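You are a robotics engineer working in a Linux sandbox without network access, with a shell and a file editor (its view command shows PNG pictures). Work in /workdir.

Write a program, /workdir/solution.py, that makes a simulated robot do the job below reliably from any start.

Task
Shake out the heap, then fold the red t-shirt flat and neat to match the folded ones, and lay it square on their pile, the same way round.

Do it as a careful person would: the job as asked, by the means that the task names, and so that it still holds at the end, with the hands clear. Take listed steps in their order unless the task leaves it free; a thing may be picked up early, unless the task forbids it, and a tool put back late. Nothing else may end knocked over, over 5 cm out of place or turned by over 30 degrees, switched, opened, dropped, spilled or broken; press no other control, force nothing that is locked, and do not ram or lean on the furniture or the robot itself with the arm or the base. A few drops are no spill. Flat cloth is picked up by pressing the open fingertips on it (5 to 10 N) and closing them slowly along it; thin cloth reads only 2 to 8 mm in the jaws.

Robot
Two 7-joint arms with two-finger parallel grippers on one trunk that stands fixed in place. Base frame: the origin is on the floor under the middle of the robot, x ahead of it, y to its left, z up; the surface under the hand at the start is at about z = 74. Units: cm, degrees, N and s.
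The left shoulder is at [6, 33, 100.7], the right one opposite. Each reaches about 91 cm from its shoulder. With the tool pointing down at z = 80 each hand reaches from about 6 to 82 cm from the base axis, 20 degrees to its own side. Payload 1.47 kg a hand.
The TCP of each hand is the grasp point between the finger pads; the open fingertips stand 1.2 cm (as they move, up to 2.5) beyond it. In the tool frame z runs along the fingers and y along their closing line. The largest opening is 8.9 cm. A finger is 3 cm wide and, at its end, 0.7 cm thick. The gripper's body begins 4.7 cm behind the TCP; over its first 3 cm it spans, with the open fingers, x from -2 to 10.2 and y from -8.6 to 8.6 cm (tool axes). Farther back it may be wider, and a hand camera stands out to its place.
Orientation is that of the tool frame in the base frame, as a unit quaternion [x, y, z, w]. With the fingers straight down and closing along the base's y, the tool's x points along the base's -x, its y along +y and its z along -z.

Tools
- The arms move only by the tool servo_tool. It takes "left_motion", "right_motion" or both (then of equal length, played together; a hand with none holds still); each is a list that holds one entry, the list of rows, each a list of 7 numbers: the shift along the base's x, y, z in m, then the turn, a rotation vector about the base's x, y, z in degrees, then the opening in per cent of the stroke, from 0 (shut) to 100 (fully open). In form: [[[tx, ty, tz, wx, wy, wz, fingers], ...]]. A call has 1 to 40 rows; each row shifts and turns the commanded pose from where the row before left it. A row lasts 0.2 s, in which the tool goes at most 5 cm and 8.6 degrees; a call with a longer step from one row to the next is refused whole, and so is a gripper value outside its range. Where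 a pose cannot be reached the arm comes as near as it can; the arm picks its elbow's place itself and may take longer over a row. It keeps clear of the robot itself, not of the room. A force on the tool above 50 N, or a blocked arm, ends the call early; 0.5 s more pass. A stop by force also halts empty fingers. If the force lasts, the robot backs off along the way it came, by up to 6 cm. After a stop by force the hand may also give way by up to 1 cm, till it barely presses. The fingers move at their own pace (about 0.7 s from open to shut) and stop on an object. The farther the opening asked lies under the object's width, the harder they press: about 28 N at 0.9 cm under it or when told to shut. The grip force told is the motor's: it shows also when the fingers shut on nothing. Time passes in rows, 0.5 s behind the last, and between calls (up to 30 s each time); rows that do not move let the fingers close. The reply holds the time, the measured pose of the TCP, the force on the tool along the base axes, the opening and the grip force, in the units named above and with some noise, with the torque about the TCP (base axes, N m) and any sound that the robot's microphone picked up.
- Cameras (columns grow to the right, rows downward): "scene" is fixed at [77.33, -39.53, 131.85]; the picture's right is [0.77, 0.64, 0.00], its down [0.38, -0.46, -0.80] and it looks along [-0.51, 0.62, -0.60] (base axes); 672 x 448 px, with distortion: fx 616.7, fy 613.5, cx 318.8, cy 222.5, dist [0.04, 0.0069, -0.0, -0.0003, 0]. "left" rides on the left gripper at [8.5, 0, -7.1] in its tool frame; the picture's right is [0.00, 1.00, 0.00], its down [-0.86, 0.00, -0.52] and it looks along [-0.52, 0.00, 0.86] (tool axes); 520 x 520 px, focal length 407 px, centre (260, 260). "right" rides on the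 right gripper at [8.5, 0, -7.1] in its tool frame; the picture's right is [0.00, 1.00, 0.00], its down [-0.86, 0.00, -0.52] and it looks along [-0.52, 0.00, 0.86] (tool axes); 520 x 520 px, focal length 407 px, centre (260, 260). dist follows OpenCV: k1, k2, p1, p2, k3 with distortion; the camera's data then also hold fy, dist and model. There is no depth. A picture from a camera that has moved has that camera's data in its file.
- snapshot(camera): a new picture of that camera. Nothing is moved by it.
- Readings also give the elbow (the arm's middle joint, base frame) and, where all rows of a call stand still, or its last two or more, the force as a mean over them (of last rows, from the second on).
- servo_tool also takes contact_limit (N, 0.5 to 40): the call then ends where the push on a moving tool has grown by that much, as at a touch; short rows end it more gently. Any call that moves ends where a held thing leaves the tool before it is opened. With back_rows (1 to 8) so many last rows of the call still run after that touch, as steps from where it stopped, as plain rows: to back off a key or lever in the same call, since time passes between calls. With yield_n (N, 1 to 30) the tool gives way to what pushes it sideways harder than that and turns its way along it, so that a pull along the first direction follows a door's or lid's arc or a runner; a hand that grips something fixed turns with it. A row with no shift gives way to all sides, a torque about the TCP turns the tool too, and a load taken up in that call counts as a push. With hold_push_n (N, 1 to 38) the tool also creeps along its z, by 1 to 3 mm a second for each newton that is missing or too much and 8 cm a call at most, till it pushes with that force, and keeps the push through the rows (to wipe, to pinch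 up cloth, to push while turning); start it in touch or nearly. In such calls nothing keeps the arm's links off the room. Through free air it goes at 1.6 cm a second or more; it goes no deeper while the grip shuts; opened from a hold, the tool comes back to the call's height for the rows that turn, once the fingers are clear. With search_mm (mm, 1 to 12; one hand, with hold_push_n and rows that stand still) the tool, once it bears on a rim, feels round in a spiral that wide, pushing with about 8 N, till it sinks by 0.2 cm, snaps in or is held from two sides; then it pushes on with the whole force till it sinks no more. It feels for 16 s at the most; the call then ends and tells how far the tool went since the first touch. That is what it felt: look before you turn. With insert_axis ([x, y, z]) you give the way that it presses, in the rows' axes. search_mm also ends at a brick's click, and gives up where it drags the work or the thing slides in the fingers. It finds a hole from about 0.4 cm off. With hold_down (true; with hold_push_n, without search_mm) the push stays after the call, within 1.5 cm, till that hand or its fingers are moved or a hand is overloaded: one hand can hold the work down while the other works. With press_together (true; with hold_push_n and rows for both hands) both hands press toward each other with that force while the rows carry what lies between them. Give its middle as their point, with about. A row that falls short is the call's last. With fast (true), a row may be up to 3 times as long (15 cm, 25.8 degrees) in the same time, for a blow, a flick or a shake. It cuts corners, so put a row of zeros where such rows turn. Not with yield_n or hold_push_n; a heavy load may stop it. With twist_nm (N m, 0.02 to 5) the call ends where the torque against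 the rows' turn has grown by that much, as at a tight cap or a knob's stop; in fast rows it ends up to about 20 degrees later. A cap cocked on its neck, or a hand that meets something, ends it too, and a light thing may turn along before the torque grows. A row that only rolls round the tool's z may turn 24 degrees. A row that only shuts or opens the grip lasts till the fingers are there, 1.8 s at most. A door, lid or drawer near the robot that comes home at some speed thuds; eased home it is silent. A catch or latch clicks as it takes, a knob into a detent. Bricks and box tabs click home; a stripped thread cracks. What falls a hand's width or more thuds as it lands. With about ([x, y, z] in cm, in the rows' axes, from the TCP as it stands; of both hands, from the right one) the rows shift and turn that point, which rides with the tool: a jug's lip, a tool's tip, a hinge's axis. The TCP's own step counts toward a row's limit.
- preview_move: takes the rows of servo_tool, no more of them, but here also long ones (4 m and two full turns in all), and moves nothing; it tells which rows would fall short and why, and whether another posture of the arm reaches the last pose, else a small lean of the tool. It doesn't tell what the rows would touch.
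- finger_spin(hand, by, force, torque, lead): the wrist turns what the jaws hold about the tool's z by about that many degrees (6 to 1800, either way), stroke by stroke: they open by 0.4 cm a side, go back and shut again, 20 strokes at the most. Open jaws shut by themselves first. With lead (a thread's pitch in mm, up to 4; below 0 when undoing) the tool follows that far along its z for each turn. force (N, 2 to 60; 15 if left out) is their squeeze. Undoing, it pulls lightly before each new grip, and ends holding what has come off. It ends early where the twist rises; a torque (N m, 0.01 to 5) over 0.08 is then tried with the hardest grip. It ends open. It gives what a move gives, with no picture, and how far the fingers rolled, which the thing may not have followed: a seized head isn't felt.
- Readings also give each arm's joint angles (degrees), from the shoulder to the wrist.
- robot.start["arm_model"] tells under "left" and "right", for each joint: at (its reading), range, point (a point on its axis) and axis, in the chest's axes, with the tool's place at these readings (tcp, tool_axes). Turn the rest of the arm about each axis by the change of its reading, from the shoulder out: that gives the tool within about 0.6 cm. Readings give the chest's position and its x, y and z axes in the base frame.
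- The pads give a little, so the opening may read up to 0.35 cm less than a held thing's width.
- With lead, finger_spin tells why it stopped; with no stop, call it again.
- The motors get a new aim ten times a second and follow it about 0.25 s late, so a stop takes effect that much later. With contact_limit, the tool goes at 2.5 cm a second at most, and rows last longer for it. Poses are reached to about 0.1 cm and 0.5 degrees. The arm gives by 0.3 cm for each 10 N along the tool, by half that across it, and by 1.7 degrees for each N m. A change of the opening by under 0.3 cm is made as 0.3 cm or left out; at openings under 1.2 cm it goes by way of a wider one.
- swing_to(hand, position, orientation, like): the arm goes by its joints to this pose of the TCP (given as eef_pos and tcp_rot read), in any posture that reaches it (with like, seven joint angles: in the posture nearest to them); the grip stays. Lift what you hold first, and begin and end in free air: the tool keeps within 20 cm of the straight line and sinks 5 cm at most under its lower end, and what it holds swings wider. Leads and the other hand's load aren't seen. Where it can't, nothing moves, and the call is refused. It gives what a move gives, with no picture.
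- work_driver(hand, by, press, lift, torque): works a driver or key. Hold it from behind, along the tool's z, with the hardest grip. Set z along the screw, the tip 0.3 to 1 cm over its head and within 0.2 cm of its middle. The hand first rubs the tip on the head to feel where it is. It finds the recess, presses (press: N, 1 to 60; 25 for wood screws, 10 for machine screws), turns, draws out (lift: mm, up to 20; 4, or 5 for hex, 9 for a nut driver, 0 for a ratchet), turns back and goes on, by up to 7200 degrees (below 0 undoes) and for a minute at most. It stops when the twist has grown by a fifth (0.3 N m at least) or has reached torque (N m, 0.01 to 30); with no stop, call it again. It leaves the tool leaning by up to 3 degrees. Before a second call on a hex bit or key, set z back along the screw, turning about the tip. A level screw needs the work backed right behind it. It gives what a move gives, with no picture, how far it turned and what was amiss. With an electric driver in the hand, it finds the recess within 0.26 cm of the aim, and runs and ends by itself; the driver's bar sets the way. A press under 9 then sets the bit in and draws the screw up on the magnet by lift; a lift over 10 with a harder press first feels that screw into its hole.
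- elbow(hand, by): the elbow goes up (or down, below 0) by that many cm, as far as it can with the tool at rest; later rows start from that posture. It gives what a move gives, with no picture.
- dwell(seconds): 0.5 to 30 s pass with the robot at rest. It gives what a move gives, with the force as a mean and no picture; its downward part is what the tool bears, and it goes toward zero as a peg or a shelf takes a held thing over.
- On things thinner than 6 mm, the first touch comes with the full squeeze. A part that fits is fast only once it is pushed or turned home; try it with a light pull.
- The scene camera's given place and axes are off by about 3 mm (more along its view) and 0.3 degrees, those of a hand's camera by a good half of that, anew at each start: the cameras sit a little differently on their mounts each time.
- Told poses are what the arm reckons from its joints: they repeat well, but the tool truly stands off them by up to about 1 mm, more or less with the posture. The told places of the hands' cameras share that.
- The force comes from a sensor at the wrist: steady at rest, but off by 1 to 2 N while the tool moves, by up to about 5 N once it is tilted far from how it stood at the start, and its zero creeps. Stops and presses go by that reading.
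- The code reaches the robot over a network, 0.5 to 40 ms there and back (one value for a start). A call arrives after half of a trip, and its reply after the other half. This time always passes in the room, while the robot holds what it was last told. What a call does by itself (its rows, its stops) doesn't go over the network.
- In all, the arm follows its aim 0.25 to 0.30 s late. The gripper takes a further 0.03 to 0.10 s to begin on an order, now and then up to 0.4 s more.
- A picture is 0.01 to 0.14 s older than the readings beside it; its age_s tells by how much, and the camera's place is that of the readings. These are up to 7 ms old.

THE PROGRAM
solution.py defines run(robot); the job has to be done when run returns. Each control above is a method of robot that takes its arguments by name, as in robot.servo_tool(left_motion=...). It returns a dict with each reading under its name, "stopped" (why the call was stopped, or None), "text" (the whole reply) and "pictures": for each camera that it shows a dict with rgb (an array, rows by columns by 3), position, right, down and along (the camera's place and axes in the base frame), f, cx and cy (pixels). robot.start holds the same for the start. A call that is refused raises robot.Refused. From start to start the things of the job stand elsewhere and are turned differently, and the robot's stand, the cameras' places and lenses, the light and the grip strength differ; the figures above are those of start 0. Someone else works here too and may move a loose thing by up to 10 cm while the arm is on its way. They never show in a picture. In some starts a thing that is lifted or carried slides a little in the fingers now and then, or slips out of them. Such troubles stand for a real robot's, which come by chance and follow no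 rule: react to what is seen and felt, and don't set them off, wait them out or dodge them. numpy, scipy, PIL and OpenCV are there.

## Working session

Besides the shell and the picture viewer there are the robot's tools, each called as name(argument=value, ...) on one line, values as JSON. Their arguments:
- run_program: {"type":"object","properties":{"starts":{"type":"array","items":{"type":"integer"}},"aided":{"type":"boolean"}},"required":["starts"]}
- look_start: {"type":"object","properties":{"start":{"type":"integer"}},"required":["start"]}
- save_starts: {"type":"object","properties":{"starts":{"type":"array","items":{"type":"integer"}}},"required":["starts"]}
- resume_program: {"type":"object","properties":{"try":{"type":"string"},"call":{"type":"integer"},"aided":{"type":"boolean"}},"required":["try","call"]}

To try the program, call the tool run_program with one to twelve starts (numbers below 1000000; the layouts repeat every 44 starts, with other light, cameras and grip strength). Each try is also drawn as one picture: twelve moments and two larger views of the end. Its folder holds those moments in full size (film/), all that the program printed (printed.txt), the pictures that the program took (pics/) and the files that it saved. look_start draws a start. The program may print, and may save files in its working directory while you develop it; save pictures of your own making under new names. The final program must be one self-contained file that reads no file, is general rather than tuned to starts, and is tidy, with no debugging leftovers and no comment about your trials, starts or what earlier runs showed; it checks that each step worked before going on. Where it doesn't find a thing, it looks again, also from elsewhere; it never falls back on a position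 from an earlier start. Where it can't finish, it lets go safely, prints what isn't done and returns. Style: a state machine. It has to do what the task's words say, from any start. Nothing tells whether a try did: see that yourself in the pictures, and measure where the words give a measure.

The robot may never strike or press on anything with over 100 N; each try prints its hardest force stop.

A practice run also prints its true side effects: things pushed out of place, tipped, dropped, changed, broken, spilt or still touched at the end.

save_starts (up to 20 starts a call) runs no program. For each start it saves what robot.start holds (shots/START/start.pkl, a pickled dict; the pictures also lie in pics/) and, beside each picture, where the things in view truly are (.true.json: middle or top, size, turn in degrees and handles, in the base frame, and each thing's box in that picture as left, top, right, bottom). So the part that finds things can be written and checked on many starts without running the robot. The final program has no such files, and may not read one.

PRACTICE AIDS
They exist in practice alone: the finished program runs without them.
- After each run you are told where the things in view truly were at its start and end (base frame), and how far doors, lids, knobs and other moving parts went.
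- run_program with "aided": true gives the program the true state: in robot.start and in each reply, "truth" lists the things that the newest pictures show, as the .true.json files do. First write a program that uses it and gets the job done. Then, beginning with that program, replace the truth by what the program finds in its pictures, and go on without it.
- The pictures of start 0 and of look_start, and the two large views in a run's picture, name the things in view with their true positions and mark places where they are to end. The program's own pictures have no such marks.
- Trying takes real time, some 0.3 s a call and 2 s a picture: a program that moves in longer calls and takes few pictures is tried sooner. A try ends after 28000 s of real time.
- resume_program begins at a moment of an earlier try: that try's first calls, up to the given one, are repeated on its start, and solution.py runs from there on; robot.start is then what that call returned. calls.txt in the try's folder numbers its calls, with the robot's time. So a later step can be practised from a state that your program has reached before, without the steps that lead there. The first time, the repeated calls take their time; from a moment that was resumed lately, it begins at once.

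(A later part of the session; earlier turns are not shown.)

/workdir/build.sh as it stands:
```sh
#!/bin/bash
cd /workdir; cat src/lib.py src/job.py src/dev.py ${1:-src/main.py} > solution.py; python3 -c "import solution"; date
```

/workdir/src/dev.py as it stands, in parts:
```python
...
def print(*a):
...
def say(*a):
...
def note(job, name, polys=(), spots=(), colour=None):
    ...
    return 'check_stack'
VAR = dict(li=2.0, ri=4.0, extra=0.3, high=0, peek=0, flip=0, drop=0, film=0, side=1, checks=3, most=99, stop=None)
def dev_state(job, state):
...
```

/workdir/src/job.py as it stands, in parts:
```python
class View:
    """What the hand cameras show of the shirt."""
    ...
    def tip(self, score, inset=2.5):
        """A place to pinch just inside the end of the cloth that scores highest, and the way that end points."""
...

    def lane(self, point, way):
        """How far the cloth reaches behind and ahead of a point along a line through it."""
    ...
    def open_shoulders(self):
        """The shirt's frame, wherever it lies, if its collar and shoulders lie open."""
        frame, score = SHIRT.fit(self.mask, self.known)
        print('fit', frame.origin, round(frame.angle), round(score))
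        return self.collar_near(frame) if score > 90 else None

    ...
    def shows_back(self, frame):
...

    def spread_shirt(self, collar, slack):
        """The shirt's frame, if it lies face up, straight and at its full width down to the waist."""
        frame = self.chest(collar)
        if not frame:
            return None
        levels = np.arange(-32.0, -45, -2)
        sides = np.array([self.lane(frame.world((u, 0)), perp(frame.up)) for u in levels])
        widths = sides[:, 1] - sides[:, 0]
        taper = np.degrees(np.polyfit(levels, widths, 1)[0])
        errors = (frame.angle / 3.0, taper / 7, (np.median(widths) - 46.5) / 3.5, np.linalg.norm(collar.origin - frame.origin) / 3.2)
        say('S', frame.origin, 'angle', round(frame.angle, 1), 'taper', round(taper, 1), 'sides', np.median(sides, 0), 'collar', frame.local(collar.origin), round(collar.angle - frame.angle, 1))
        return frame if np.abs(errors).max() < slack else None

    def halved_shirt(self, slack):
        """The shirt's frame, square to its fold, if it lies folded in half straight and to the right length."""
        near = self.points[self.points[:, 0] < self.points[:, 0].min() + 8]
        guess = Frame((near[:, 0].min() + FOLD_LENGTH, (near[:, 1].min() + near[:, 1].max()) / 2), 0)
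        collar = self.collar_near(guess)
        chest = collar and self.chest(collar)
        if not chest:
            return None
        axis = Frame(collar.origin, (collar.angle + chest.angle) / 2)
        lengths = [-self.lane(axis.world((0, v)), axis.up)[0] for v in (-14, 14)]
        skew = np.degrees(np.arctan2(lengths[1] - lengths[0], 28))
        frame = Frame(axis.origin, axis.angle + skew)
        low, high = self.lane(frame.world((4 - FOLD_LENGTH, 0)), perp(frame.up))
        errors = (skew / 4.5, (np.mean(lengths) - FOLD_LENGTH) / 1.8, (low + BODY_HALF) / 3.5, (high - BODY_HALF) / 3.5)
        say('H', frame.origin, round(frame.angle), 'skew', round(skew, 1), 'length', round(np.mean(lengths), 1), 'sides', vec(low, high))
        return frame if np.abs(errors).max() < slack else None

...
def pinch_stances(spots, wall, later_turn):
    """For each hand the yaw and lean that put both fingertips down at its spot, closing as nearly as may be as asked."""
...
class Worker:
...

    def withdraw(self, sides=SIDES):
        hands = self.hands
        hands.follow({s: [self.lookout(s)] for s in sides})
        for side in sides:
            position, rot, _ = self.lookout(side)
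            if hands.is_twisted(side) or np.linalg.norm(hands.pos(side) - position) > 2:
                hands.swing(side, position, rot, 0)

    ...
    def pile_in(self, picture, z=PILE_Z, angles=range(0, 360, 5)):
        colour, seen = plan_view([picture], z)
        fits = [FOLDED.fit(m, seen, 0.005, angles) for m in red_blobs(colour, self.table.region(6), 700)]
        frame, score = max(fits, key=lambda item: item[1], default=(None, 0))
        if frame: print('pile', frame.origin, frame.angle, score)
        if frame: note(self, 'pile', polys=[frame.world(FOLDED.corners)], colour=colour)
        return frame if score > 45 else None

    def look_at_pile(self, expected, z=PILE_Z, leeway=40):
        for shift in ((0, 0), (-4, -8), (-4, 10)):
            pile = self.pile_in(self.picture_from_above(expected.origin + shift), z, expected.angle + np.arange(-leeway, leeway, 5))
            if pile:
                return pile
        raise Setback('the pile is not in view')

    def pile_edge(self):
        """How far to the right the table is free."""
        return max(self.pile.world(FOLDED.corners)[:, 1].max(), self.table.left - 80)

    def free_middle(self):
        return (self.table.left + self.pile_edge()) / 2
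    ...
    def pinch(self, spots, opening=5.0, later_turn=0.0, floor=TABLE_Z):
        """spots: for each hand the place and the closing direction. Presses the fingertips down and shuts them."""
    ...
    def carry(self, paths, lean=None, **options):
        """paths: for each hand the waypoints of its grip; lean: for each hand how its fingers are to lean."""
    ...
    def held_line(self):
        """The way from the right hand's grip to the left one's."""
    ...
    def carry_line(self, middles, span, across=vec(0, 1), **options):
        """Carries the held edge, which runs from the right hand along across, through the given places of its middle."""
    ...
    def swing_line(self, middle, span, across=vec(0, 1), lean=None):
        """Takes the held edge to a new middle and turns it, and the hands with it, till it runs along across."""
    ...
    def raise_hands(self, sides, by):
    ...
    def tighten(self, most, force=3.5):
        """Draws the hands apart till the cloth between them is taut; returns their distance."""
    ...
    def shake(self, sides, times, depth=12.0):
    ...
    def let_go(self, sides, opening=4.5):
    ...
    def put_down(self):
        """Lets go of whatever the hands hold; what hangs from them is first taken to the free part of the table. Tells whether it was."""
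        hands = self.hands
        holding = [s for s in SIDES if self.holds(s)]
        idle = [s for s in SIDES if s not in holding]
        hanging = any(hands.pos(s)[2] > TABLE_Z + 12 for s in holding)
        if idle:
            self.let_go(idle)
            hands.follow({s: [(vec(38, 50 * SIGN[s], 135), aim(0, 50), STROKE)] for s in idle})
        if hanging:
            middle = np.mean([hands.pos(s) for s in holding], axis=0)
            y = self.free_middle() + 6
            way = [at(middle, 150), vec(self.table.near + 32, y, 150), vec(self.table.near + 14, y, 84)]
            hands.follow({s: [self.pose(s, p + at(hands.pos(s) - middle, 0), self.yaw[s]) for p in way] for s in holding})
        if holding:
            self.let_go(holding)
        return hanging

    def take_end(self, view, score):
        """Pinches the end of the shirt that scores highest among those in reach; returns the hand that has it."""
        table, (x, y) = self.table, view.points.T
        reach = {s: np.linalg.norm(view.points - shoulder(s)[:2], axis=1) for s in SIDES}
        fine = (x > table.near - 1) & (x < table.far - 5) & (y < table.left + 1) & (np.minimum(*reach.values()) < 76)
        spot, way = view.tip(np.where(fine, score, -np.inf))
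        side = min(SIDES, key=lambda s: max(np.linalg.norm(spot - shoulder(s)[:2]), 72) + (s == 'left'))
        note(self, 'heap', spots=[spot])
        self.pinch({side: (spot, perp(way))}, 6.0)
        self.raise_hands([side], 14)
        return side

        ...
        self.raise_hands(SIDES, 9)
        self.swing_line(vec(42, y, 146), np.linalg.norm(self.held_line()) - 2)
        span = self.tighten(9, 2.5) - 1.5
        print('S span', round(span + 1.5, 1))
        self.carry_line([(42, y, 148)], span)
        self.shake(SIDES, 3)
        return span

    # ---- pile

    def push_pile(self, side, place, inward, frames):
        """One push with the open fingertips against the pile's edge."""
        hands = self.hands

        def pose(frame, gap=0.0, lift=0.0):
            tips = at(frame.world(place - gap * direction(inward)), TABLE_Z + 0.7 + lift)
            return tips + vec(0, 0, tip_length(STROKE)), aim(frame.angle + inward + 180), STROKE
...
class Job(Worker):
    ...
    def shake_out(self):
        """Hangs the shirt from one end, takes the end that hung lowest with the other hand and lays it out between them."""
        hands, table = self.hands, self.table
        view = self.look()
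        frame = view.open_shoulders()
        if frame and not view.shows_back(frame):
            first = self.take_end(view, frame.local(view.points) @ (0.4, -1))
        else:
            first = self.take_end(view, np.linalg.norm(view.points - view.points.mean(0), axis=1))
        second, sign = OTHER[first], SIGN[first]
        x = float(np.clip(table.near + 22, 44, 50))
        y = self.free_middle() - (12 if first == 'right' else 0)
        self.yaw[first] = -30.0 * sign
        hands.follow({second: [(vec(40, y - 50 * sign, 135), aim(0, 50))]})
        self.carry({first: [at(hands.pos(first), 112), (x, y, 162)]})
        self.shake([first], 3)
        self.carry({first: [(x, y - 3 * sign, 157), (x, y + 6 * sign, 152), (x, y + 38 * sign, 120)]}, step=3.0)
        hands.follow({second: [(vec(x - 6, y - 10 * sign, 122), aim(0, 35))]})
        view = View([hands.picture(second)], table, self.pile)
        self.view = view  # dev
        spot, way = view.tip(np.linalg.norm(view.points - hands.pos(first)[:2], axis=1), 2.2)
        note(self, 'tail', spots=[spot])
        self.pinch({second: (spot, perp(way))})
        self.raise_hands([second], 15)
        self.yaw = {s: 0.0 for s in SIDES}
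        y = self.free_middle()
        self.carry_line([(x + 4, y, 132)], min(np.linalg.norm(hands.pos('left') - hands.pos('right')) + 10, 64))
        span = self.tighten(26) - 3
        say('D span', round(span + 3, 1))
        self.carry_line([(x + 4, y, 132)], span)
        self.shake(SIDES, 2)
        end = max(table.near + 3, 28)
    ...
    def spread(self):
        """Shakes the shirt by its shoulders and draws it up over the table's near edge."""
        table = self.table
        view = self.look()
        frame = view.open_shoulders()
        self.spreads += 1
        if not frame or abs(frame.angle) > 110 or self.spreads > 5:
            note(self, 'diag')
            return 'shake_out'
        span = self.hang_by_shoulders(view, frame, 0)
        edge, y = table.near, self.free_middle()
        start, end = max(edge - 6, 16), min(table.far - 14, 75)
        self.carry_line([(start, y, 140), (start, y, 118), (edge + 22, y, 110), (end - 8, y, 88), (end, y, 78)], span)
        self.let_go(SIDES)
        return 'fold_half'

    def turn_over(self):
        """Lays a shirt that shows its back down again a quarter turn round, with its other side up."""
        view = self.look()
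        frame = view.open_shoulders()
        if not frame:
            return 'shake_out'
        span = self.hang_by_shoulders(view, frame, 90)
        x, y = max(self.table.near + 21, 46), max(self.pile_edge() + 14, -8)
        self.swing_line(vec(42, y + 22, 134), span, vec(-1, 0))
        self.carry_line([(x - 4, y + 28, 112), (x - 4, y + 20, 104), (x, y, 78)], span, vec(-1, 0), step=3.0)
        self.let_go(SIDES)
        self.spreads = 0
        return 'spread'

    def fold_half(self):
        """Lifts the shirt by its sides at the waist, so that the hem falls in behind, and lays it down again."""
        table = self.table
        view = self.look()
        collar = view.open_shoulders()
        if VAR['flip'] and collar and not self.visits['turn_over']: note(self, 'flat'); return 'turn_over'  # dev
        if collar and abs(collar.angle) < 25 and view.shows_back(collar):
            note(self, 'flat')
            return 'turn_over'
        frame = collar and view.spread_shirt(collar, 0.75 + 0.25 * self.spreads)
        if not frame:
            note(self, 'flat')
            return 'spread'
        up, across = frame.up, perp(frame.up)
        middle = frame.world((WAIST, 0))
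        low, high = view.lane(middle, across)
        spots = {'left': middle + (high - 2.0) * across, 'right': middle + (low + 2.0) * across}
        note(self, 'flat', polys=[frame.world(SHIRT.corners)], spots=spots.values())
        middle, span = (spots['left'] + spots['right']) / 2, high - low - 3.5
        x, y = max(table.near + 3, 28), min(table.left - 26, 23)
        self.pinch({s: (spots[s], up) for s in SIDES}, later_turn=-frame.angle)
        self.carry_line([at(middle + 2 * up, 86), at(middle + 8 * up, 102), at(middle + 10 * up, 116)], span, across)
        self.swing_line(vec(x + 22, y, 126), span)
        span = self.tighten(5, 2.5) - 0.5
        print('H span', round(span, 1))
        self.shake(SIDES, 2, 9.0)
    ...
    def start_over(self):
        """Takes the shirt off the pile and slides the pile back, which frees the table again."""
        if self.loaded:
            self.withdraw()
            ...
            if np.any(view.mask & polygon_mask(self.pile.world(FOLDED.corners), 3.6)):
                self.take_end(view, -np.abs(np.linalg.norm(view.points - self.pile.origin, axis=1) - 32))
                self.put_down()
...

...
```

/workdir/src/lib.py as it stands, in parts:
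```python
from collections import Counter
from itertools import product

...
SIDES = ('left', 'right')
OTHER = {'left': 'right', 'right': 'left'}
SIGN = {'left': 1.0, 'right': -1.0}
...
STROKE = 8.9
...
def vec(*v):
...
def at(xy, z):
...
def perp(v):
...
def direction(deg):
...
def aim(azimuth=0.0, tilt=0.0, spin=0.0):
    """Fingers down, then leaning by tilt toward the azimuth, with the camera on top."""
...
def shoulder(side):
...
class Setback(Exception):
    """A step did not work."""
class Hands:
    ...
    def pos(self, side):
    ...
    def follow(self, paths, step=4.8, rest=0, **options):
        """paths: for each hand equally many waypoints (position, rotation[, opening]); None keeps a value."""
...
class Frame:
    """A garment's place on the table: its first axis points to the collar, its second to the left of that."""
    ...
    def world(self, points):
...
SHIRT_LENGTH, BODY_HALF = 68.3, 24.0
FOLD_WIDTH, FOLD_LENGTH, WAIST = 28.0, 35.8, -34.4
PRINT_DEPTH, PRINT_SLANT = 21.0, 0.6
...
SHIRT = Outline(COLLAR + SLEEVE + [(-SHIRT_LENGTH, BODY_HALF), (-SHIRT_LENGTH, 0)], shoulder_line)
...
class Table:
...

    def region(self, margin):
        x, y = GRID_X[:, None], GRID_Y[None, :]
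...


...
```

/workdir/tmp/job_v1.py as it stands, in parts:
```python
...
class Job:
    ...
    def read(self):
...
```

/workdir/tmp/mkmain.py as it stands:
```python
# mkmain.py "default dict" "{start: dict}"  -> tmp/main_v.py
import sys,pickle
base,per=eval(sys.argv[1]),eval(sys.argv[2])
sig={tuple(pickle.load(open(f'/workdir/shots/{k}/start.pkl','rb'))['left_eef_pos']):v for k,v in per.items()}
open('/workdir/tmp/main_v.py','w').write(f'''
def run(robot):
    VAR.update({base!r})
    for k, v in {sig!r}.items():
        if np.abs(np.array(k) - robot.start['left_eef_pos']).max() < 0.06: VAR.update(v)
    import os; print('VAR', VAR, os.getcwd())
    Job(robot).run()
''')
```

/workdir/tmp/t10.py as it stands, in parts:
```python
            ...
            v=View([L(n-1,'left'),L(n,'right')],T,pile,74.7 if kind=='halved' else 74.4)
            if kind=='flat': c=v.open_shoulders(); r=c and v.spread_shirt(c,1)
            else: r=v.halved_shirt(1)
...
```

View /workdir/tmp/m.png

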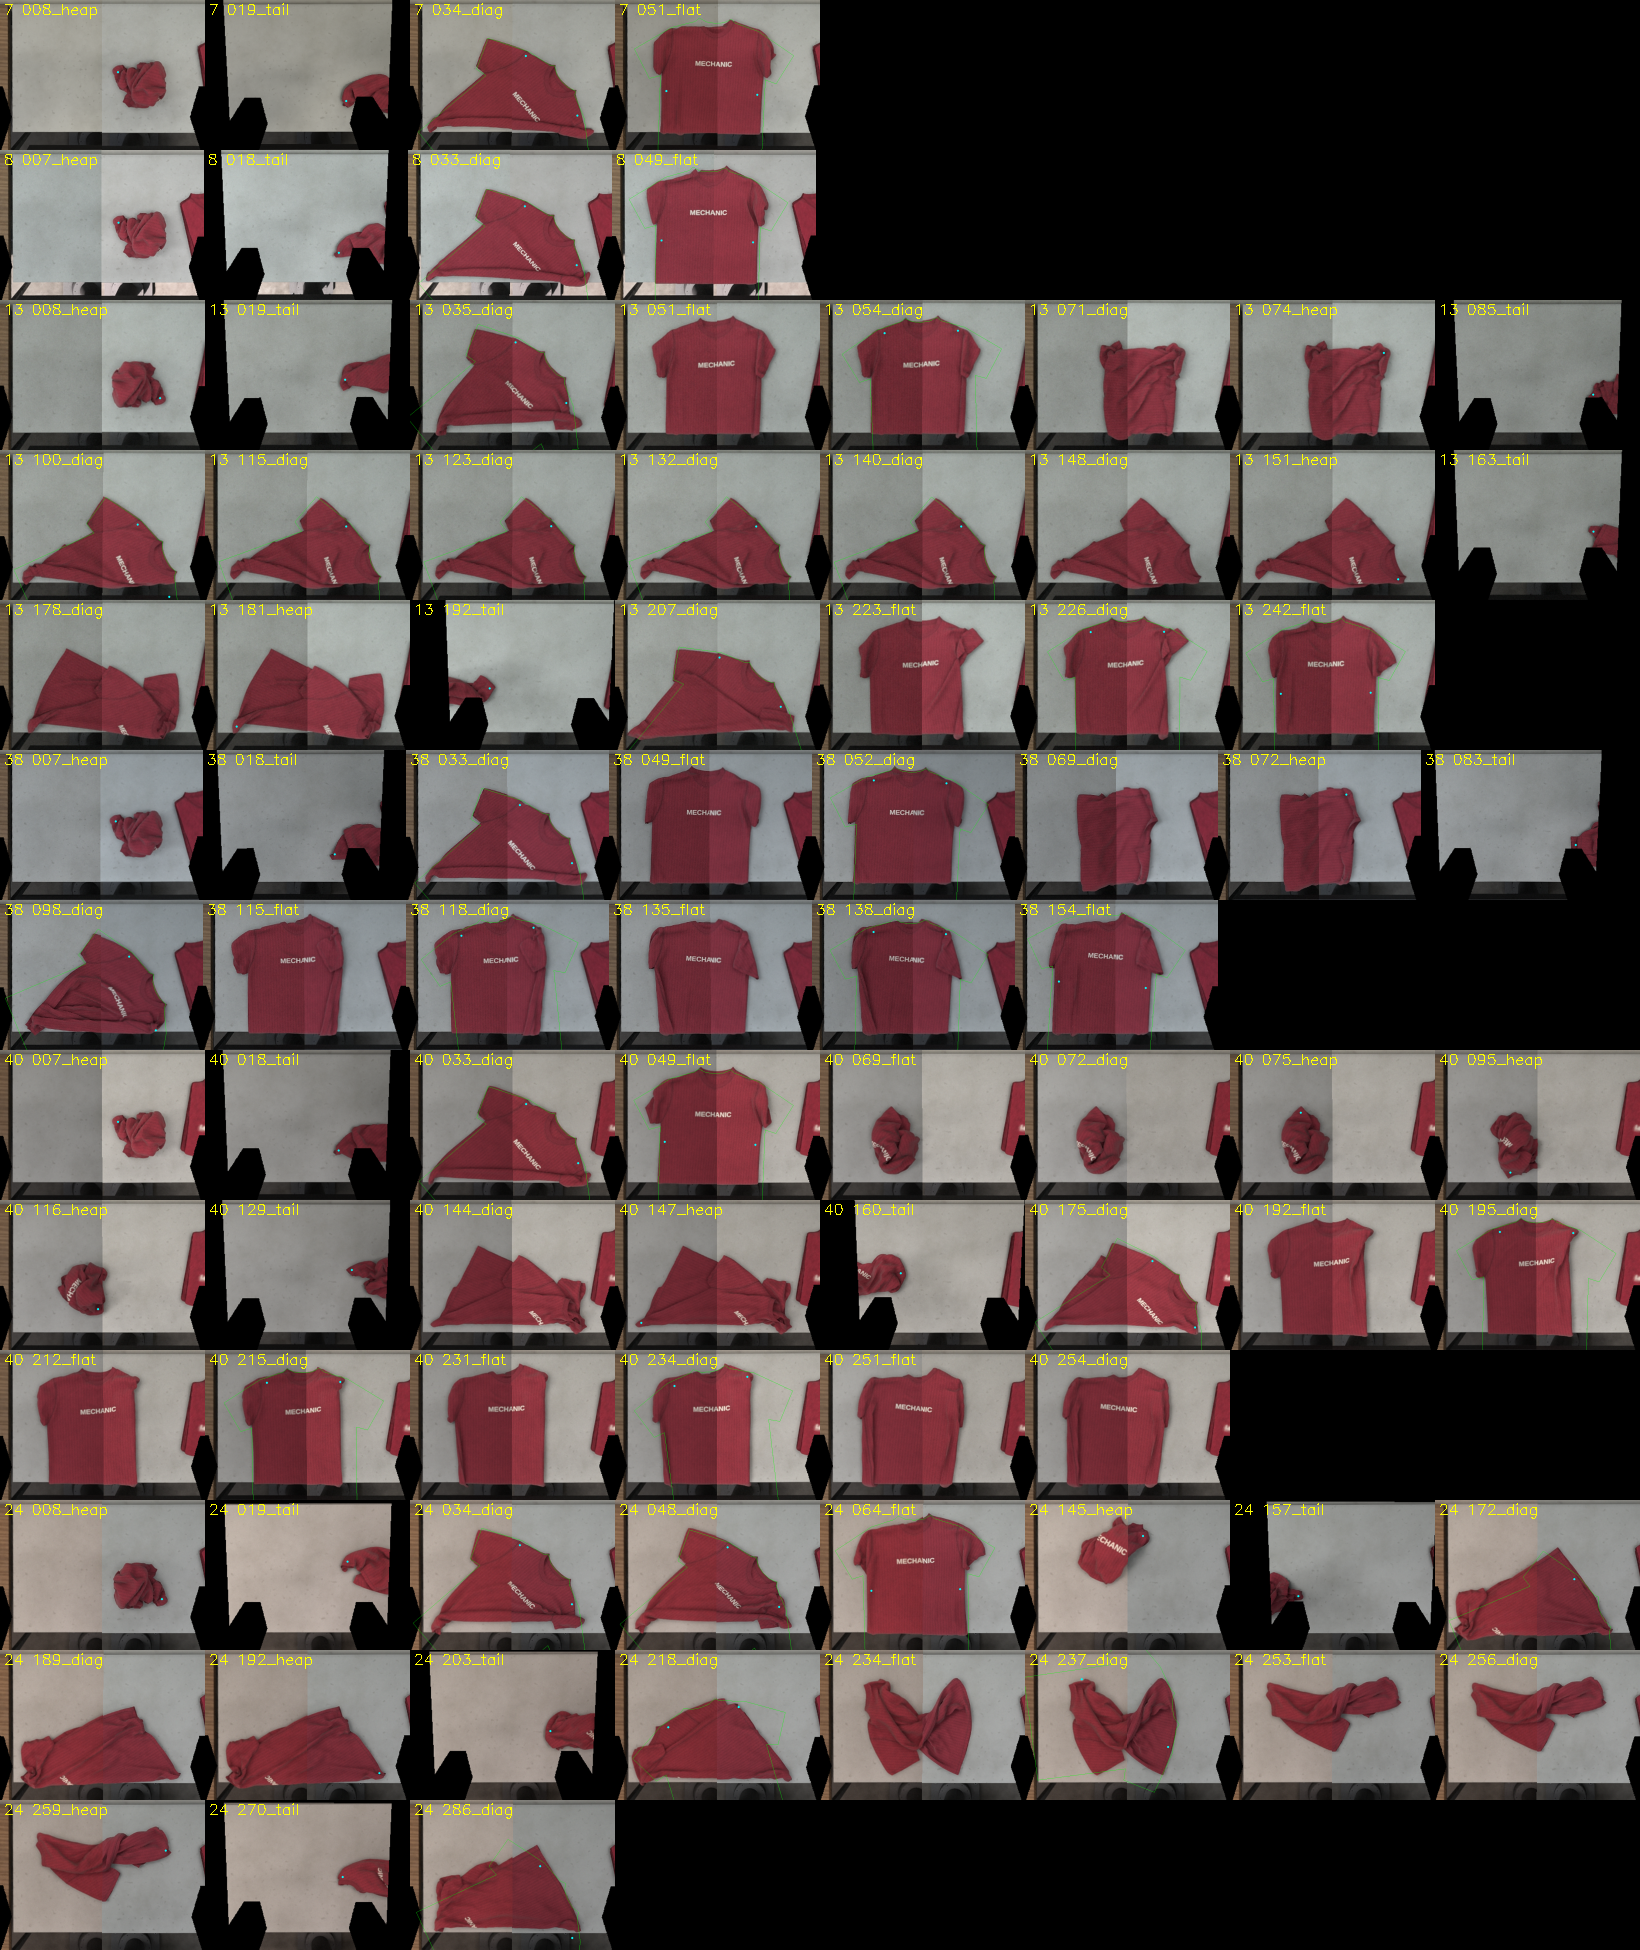

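```bash
cd /workdir && python3 - <<'E'
l=open('src/lib.py').read()
l=l.replace("FOLD_WIDTH, FOLD_LENGTH, WAIST = 28.0, 35.8, -34.4","FOLD_WIDTH, FOLD_LENGTH, WAIST = 28.0, 35.5, -34.0")
l=l.replace('''    def region(self, margin):''','''    def bears(self, points):
        """Which points lie where the fingers can be pressed on the top."""
        x, y = np.transpose(points)
        return (x > self.near + 0.5) & (x < self.far - 4) & (y < self.left - 0.5)

    def region(self, margin):''')
open('src/lib.py','w').write(l)
j=open('src/job.py').read()
def sub(a,b):
    global j
    assert j.count(a)==1,(j.count(a),a)
    j=j.replace(a,b)
def cut(a,b,new=''):
    global j
    i=j.index(a); k=j.index(b,i); j=j[:i]+new+j[k:]
sub("if score > 90 else None","if score > 108 else None")
cut('    def spread_shirt(','    def halved_shirt(','''    def shoulder_spots(self, frame):
        """For each hand where to pinch the shoulder on its side."""
        spots = {}
        for side in SIDES:
            is_farther = SIGN[side] * frame.angle < -25
            spot = frame.world(((-7.3, 19.5) if is_farther else (-6.5, 17.0)) * vec(1, SIGN[side]))
            spots[side] = spot + min(self.lane(spot, frame.up)[1] - 1.2, 0) * frame.up
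        return spots

    def waist(self, collar, slack):
        """The frame of the line to fold along, if the shirt lies face up, straight and at its full width down to there."""
        chest = self.chest(collar)
        if not chest:
            return None
        levels = np.arange(-32.0, -46, -1)
        sides = np.array([self.lane(chest.world((u, 0)), perp(chest.up)) for u in levels])
        slants = np.degrees(np.polyfit(levels, sides, 1)[0])
        frame = Frame(chest.world((WAIST, 0)), chest.angle + 1.0 + 2 / 3 * slants.mean())
        errors = (frame.angle / 4.5, (slants.mean() + 2) / 6, (slants[1] - slants[0]) / 7,
                  (np.median(sides[:, 1] - sides[:, 0]) - 46.5) / 3.5, np.linalg.norm(collar.origin - chest.origin) / 3.2)
        say('S', chest.origin, 'print', round(chest.angle, 1), 'slants', slants, 'errors', vec(*errors))
        return frame if np.abs(errors).max() < slack else None

''')
cut('    def take_end(','    # ---- pile','''    def take_end(self, view, scores):
        """scores: for each hand a score of each point of the shirt. Pinches the best end in reach; returns the hand that has it."""
        choices = []
        for side, score in scores.items():
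            reach = np.linalg.norm(view.points - shoulder(side)[:2], axis=1)
            score = np.where(self.table.bears(view.points) & (reach < 83), score, -np.inf)
            choices.append((score.max() - 0.5 * max(reach[score.argmax()] - 72, 0) - 0.5 * (side == 'left'), side, score))
        _, side, score = max(choices, key=lambda choice: choice[0])
        spot, way = view.tip(score)
        note(self, 'heap', spots=[spot])
        self.pinch({side: (spot, perp(way))}, 6.0)
        self.raise_hands([side], 14)
        return side

    def trail(self, side, x, y):
        """Draws the hanging shirt to the hand's own side, so that its lowest end trails on the table; returns that end's tip."""
        hands, other, sign = self.hands, OTHER[side], SIGN[side]
        for height in (120, 104, 90):
            self.carry({side: [(x, y - 3 * sign, height + 37), (x, y + 6 * sign, height + 32), (x, y + 38 * sign, height)]}, step=3.0)
            hands.follow({other: [(vec(x - 6, y - 10 * sign, 122), aim(0, 35))]})
            picture = hands.picture(other)
            with suppress(Setback):
                view = View([picture], self.table, self.pile)
                self.view = view  # dev
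                spot, way = view.tip(np.linalg.norm(view.points - hands.pos(side)[:2], axis=1), 2.2)
                note(self, 'tail', spots=[spot])
                if sign * (hands.pos(side)[1] - spot[1]) > 21:
                    return spot, way
            hands.follow({other: [self.aside(other, y)]})
            self.carry({side: [(x, y + 20 * sign, height + 37)]})
        raise Setback('no end of the shirt trails on the table')

''')
sub('''    def withdraw(self''','''    def aside(self, side, y):
        """A pose clear of a shirt that hangs at y."""
        return vec(40, y + 50 * SIGN[side], 135), aim(0, 50), STROKE

    def withdraw(self''')
sub("hands.follow({s: [(vec(38, 50 * SIGN[s], 135), aim(0, 50), STROKE)] for s in idle})","hands.follow({s: [self.aside(s, 0)] for s in idle})")
cut("        if frame and not view.shows_back(frame):\n            first","        self.raise_hands([second], 15)",'''        if frame:
            local, way_up = frame.local(view.points), -1 if view.shows_back(frame) else 1
            first = self.take_end(view, {s: local @ (0.4, way_up * SIGN[s]) for s in SIDES})
        else:
            farness = np.linalg.norm(view.points - view.points.mean(0), axis=1)
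            first = self.take_end(view, dict.fromkeys(SIDES, farness if self.visits['shake_out'] % 3 else view.points[:, 0]))
        second = OTHER[first]
        x = float(np.clip(table.near + 22, 44, 50))
        y = self.free_middle() - (12 if first == 'right' else 0)
        self.yaw[first] = -30.0 * SIGN[first]
        hands.follow({second: [self.aside(second, y)]})
        self.carry({first: [at(hands.pos(first), 112), (x, y, 162)]})
        self.shake([first], 3)
        spot, way = self.trail(first, x, y)
        self.pinch({second: (spot, perp(way))})
''')
sub('''        """Hangs the shirt from one end, takes the end that hung lowest with the other hand and lays it out between them."""''',
'''        """Hangs the shirt from one end, takes the end that hung lowest with the other hand and lays it out between them.

        Where the sleeves can be told, one is given to the hand from which the shirt comes to lie face up.
        """''')
cut("        self.spreads += 1\n","        start, end = max(edge",'''        spots = frame and view.shoulder_spots(frame)
        self.spreads += 1
        note(self, 'diag', **(dict(polys=[frame.world(SHIRT.corners)], spots=spots.values()) if frame else {}))
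        if not frame or abs(frame.angle) > 90 or self.spreads > 2 or not table.bears(list(spots.values())).all():
            return 'shake_out'
        edge, y = table.near, self.free_middle()
        self.pinch({s: (spots[s], frame.up) for s in SIDES}, later_turn=-frame.angle)
        self.raise_hands(SIDES, 9)
        self.swing_line(vec(42, y, 146), np.linalg.norm(self.held_line()) - 2)
        span = self.tighten(9, 2.5) - 1.5
        print('S span', round(span + 1.5, 1))
        self.carry_line([(42, y, 148)], span)
        self.shake(SIDES, 3)
        if VAR['drop'] == 'S' and self.visits['spread'] == 1: self.let_go(['left']); raise Setback('test')  # dev
''')
cut("    def turn_over(","    def fold_half(")
cut("        if VAR['flip'] and collar","        low, high = view.lane(middle, across)",'''        if collar and view.shows_back(collar):
            note(self, 'flat')
            return 'shake_out'
        frame = collar and view.waist(collar, 0.9 + 0.1 * self.visits['fold_half'])
        if not frame:
            note(self, 'flat')
            return 'spread'
        middle, up, across = frame.origin, frame.up, perp(frame.up)
''')
sub("note(self, 'flat', polys=[frame.world(SHIRT.corners)]","note(self, 'flat', polys=[frame.world(SHIRT.corners - (WAIST, 0))]")
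sub("self.take_end(view, -np.abs(np.linalg.norm(view.points - self.pile.origin, axis=1) - 32))","self.take_end(view, dict.fromkeys(SIDES, -np.abs(np.linalg.norm(view.points - self.pile.origin, axis=1) - 32)))")
sub("        _, side, score = max(choices","        if VAR['flip'] and self.visits['shake_out'] == 1: choices = choices[:1]  # dev\n        _, side, score = max(choices")
open('src/job.py','w').write(j)
l=open('src/lib.py').read()
l=l.replace("from itertools","from contextlib import suppress\nfrom itertools")
open('src/lib.py','w').write(l)
d=open('src/dev.py').read()
d=d.replace("li=2.0, ri=4.0","li=2.0, ri=5.5")
open('src/dev.py','w').write(d)
t=open('tmp/t10.py').read().replace('v.spread_shirt(c,1)','v.waist(c,1)'); open('tmp/t10.py','w').write(t)
E
./build.sh; cat tmp/f2.py | head -60; cd tmp/w && python3 ../t10.py flat 017 026 | cut -c1-130; python3 - <<'E'
import sys; sys.path[:0]=['/workdir']
from solution import *
import builtins
for d in (70,76,80,83,85):
    for cl in (0,45,90):
        try: builtins.print(d,cl,pinch_stances({'right':(shoulder('right')[:2]+d*direction(45),direction(45+cl))},90,0))
        except Setback as e: builtins.print(d,cl,e)
E
```

```text
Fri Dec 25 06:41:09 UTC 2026
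import sys,glob,os; sys.path[:0]=['/workdir','/workdir/tmp']
import fake, solution as S, pickle, numpy as np, inspect
D='/workdir/runs/016_start0/'
by={'survey':(3,4),'shake_out':(7,8),'spread':(33,34),'fold_half':(50,51),'draw_pile':(67,68),'fold_sides':(86,87)}
piles=[70,77,84,116,123,130]+[70]*30
class F(fake.Fake):
    def snapshot(s,camera):
        if camera=='scene': return s.out(pictures={camera:s.start['pictures']['scene']})
        names=[f.function for f in inspect.stack()]
        if 'look_at_pile' in names: n=piles.pop(0)
        elif 'check_stack' in names: n=104 if camera=='right' else 106
        elif 'shake_out' in names and 'look' not in names: n=19
        else: n=next(v for k,v in by.items() if k in names)[camera=='right']
        return s.out(pictures={camera:pickle.load(open(f'{D}s{n:03d}_{camera}.pkl','rb'))['pic']})
r=F([],'/workdir/shots/0/start.pkl')
S.run(r)
017_0 ok S [82.7 11.9] print -1.0 slants [0.7 1. ] errors [ 0.1  0.5  0.  -0.1  0.2]
017_1 ok S [77.9  7.3] print -0.2 slants [-1.  -2.7] errors [-0.1  0.  -0.2 -0.2  0.2]
017_1 NO 
017_1 ok S [77.9  7.4] print -0.3 slants [-2. -2.] errors [-0.1  0.   0.  -0.4  0.2]
017_16 ok S [83. 14.] print 0.7 slants [-0.7 -0.7] errors [ 0.3  0.2 -0.  -0.3  0. ]
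017_2 ok S [72.3 13. ] print 0.8 slants [-2.2 -2.3] errors [ 0.1 -0.  -0.  -0.4  0.2]
017_2 ok S [73.2 12.6] print 2.6 slants [-3.4 -1.2] errors [ 0.5 -0.1  0.3 -0.5  0.1]
017_20 ok S [77.7  8.1] print 0.1 slants [-2.  -2.2] errors [-0.1 -0.  -0.  -0.1  0.2]
017_27 ok S [72.4  7.2] print -0.7 slants [-3.2  0.7] errors [-0.1  0.1  0.6 -0.4  0.4]
017_30 ok S [83.5  7.6] print 1.7 slants [-1.7 -5.4] errors [ 0.1 -0.3 -0.5 -0.5  0.2]
017_34 NO S [85.5 21.8] print 4.9 slants [ 2.8 -0.8] errors [ 1.4  0.5 -0.5 -0.8  0.7]
017_34 ok S [85.  19.8] print -1.2 slants [-4.1 -2.8] errors [-0.6 -0.2  0.2 -0.1  0.4]
017_37 ok S [77.9  8.1] print 1.6 slants [-0.6 -3.2] errors [ 0.3  0.  -0.4 -0.3  0.1]
017_9 NO S [86.3 11.9] print 12.4 slants [-1.6 -5.9] errors [ 2.4 -0.3 -0.6 -0.9  0.9]
017_9 ok S [84.2  8.5] print 3.9 slants [-7.2 -5.4] errors [ 0.2 -0.7  0.3 -0.4  0.4]
026_10 ok S [82.8 18.5] print 2.0 slants [-5.6 -6.3] errors [-0.2 -0.7 -0.1 -0.2  0.6]
026_13 ok S [77.1 12.8] print 3.0 slants [-4.6 -4.4] errors [ 0.2 -0.4  0.  -0.9  0.3]
026_13 NO S [77.1 13.6] print 4.3 slants [-1.4 -3.2] errors [ 0.8 -0.1 -0.3 -1.2  0.7]
026_13 ok S [77.2 14.5] print 0.6 slants [-4.3 -0.6] errors [-0.  -0.1  0.5 -0.4  0.3]
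026_24 ok S [83.9 15.1] print 1.1 slants [0.2 0.4] errors [ 0.5  0.4  0.  -0.4  0.7]
026_24 NO 
026_24 NO 
026_3 ok S [81.6 12.5] print 0.9 slants [-2.7 -2.8] errors [ 0.  -0.1 -0.  -0.1  0.3]
026_33 ok S [83.1 12.5] print -1.9 slants [-1.3  0.3] errors [-0.3  0.3  0.2 -0.1  0.2]
026_35 ok S [72.2 12.2] print -2.1 slants [-1.9 -0.6] errors [-0.4  0.1  0.2 -0.3  0.3]
026_38 ok S [77.9  8.1] print -1.4 slants [-1.7 -0.6] errors [-0.3  0.1  0.2 -0.3  0.4]
026_38 NO S [78.9  9.5] print 2.1 slants [-8.7 -2.5] errors [-0.1 -0.6  0.9 -1.1  0.5]
026_38 NO S [79.4  7.3] print -4.2 slants [0.7 8.9] errors [-0.   1.1  1.2 -1.3  0.7]
026_38 ok S [80.8  9.2] print -4.2 slants [0.8 2.4] errors [-0.5  0.6  0.2 -0.5  0.9]
026_40 ok S [77.2  7.5] print -1.9 slants [-2.2 -2. ] errors [-0.5 -0.   0.  -0.1  0.4]
026_40 NO 
026_40 NO S [77.9  8.8] print 5.8 slants [-4.4 -3. ] errors [ 1.  -0.3  0.2 -2.2  0.7]
026_40 NO S [78.8 10. ] print 4.8 slants [-4.5 -2.3] errors [ 0.8 -0.2  0.3 -1.8  0.7]
026_40 NO S [79.8  9.5] print 1.4 slants [-2.9  3.3] errors [ 0.6  0.4  0.9 -1.8  0.6]
026_40 NO 
026_5 ok S [81.9 14.8] print 2.2 slants [-2.9 -2.2] errors [ 0.3 -0.1  0.1 -0.2  0.3]
026_7 ok S [77.2 12.1] print -2.4 slants [-1.   2.3] errors [-0.2  0.4  0.5 -0.2  0.4]
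026_8 ok S [78.2  9.1] print -1.2 slants [-0.2 -1.8] errors [-0.2  0.2 -0.2  0.1  0.2]
026_9 ok S [82.1  8.8] print 2.3 slants [-6.7 -6.7] errors [-0.3 -0.8 -0.  -0.2  0.5]
70 0 {'right': (125.0, 20)}
70 45 {'right': (0.0, 10)}
70 90 {'right': (45.0, 10)}
76 0 {'right': (95.0, 30)}
76 45 {'right': (0.0, 30)}
76 90 {'right': (45.0, 20)}
80 0 {'right': (85.0, 50)}
80 45 {'right': (10.0, 40)}
80 90 {'right': (45.0, 30)}
83 0 {'right': (75.0, 60)}
83 45 {'right': (20.0, 60)}
83 90 {'right': (45.0, 50)}
85 0 the cloth is out of reach
85 45 the cloth is out of reach
85 90 the cloth is out of reach
```

```bash
cd /workdir && python3 tmp/mkmain.py "dict(most=32)" "{12:dict(flip=1,stop='draw_pile'),14:dict(flip=1,stop='draw_pile'),15:dict(drop='S',stop='draw_pile'),18:dict(drop='S',stop='draw_pile'),19:dict(drop='H',stop='draw_pile'),21:dict(drop='H',stop='draw_pile'),22:dict(drop='C'),11:dict(drop='P')}" && ./build.sh tmp/main_v.py && cd tmp/w && python3 ../f2.py 2>&1 | tail -12
```

```text
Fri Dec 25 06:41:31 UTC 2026
D span 86.1
S [83.2 12.3] print -2.3 slants [ 0.4 -0.6] errors [-0.3  0.3 -0.1  0.   0.1]
H [69.1 24.3] 0 skew -1.7 length 36.6 sides [-25.5  23.7]
slid 2 [0. 0.] 3
H [69.  24.2] 0 skew -1.7 length 36.6 sides [-25.5  23.5]
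near [-17.  -19.9 -18.6 -18.1] far [15.6 17.1 16.9 16.4] right [-14.7 -14.7 -15.1] left [13.9 13.9 14.1] top None
over 0.0 chest [-0.6 -0.9] 1.4
slid 4 [-0.  0.] 0
```

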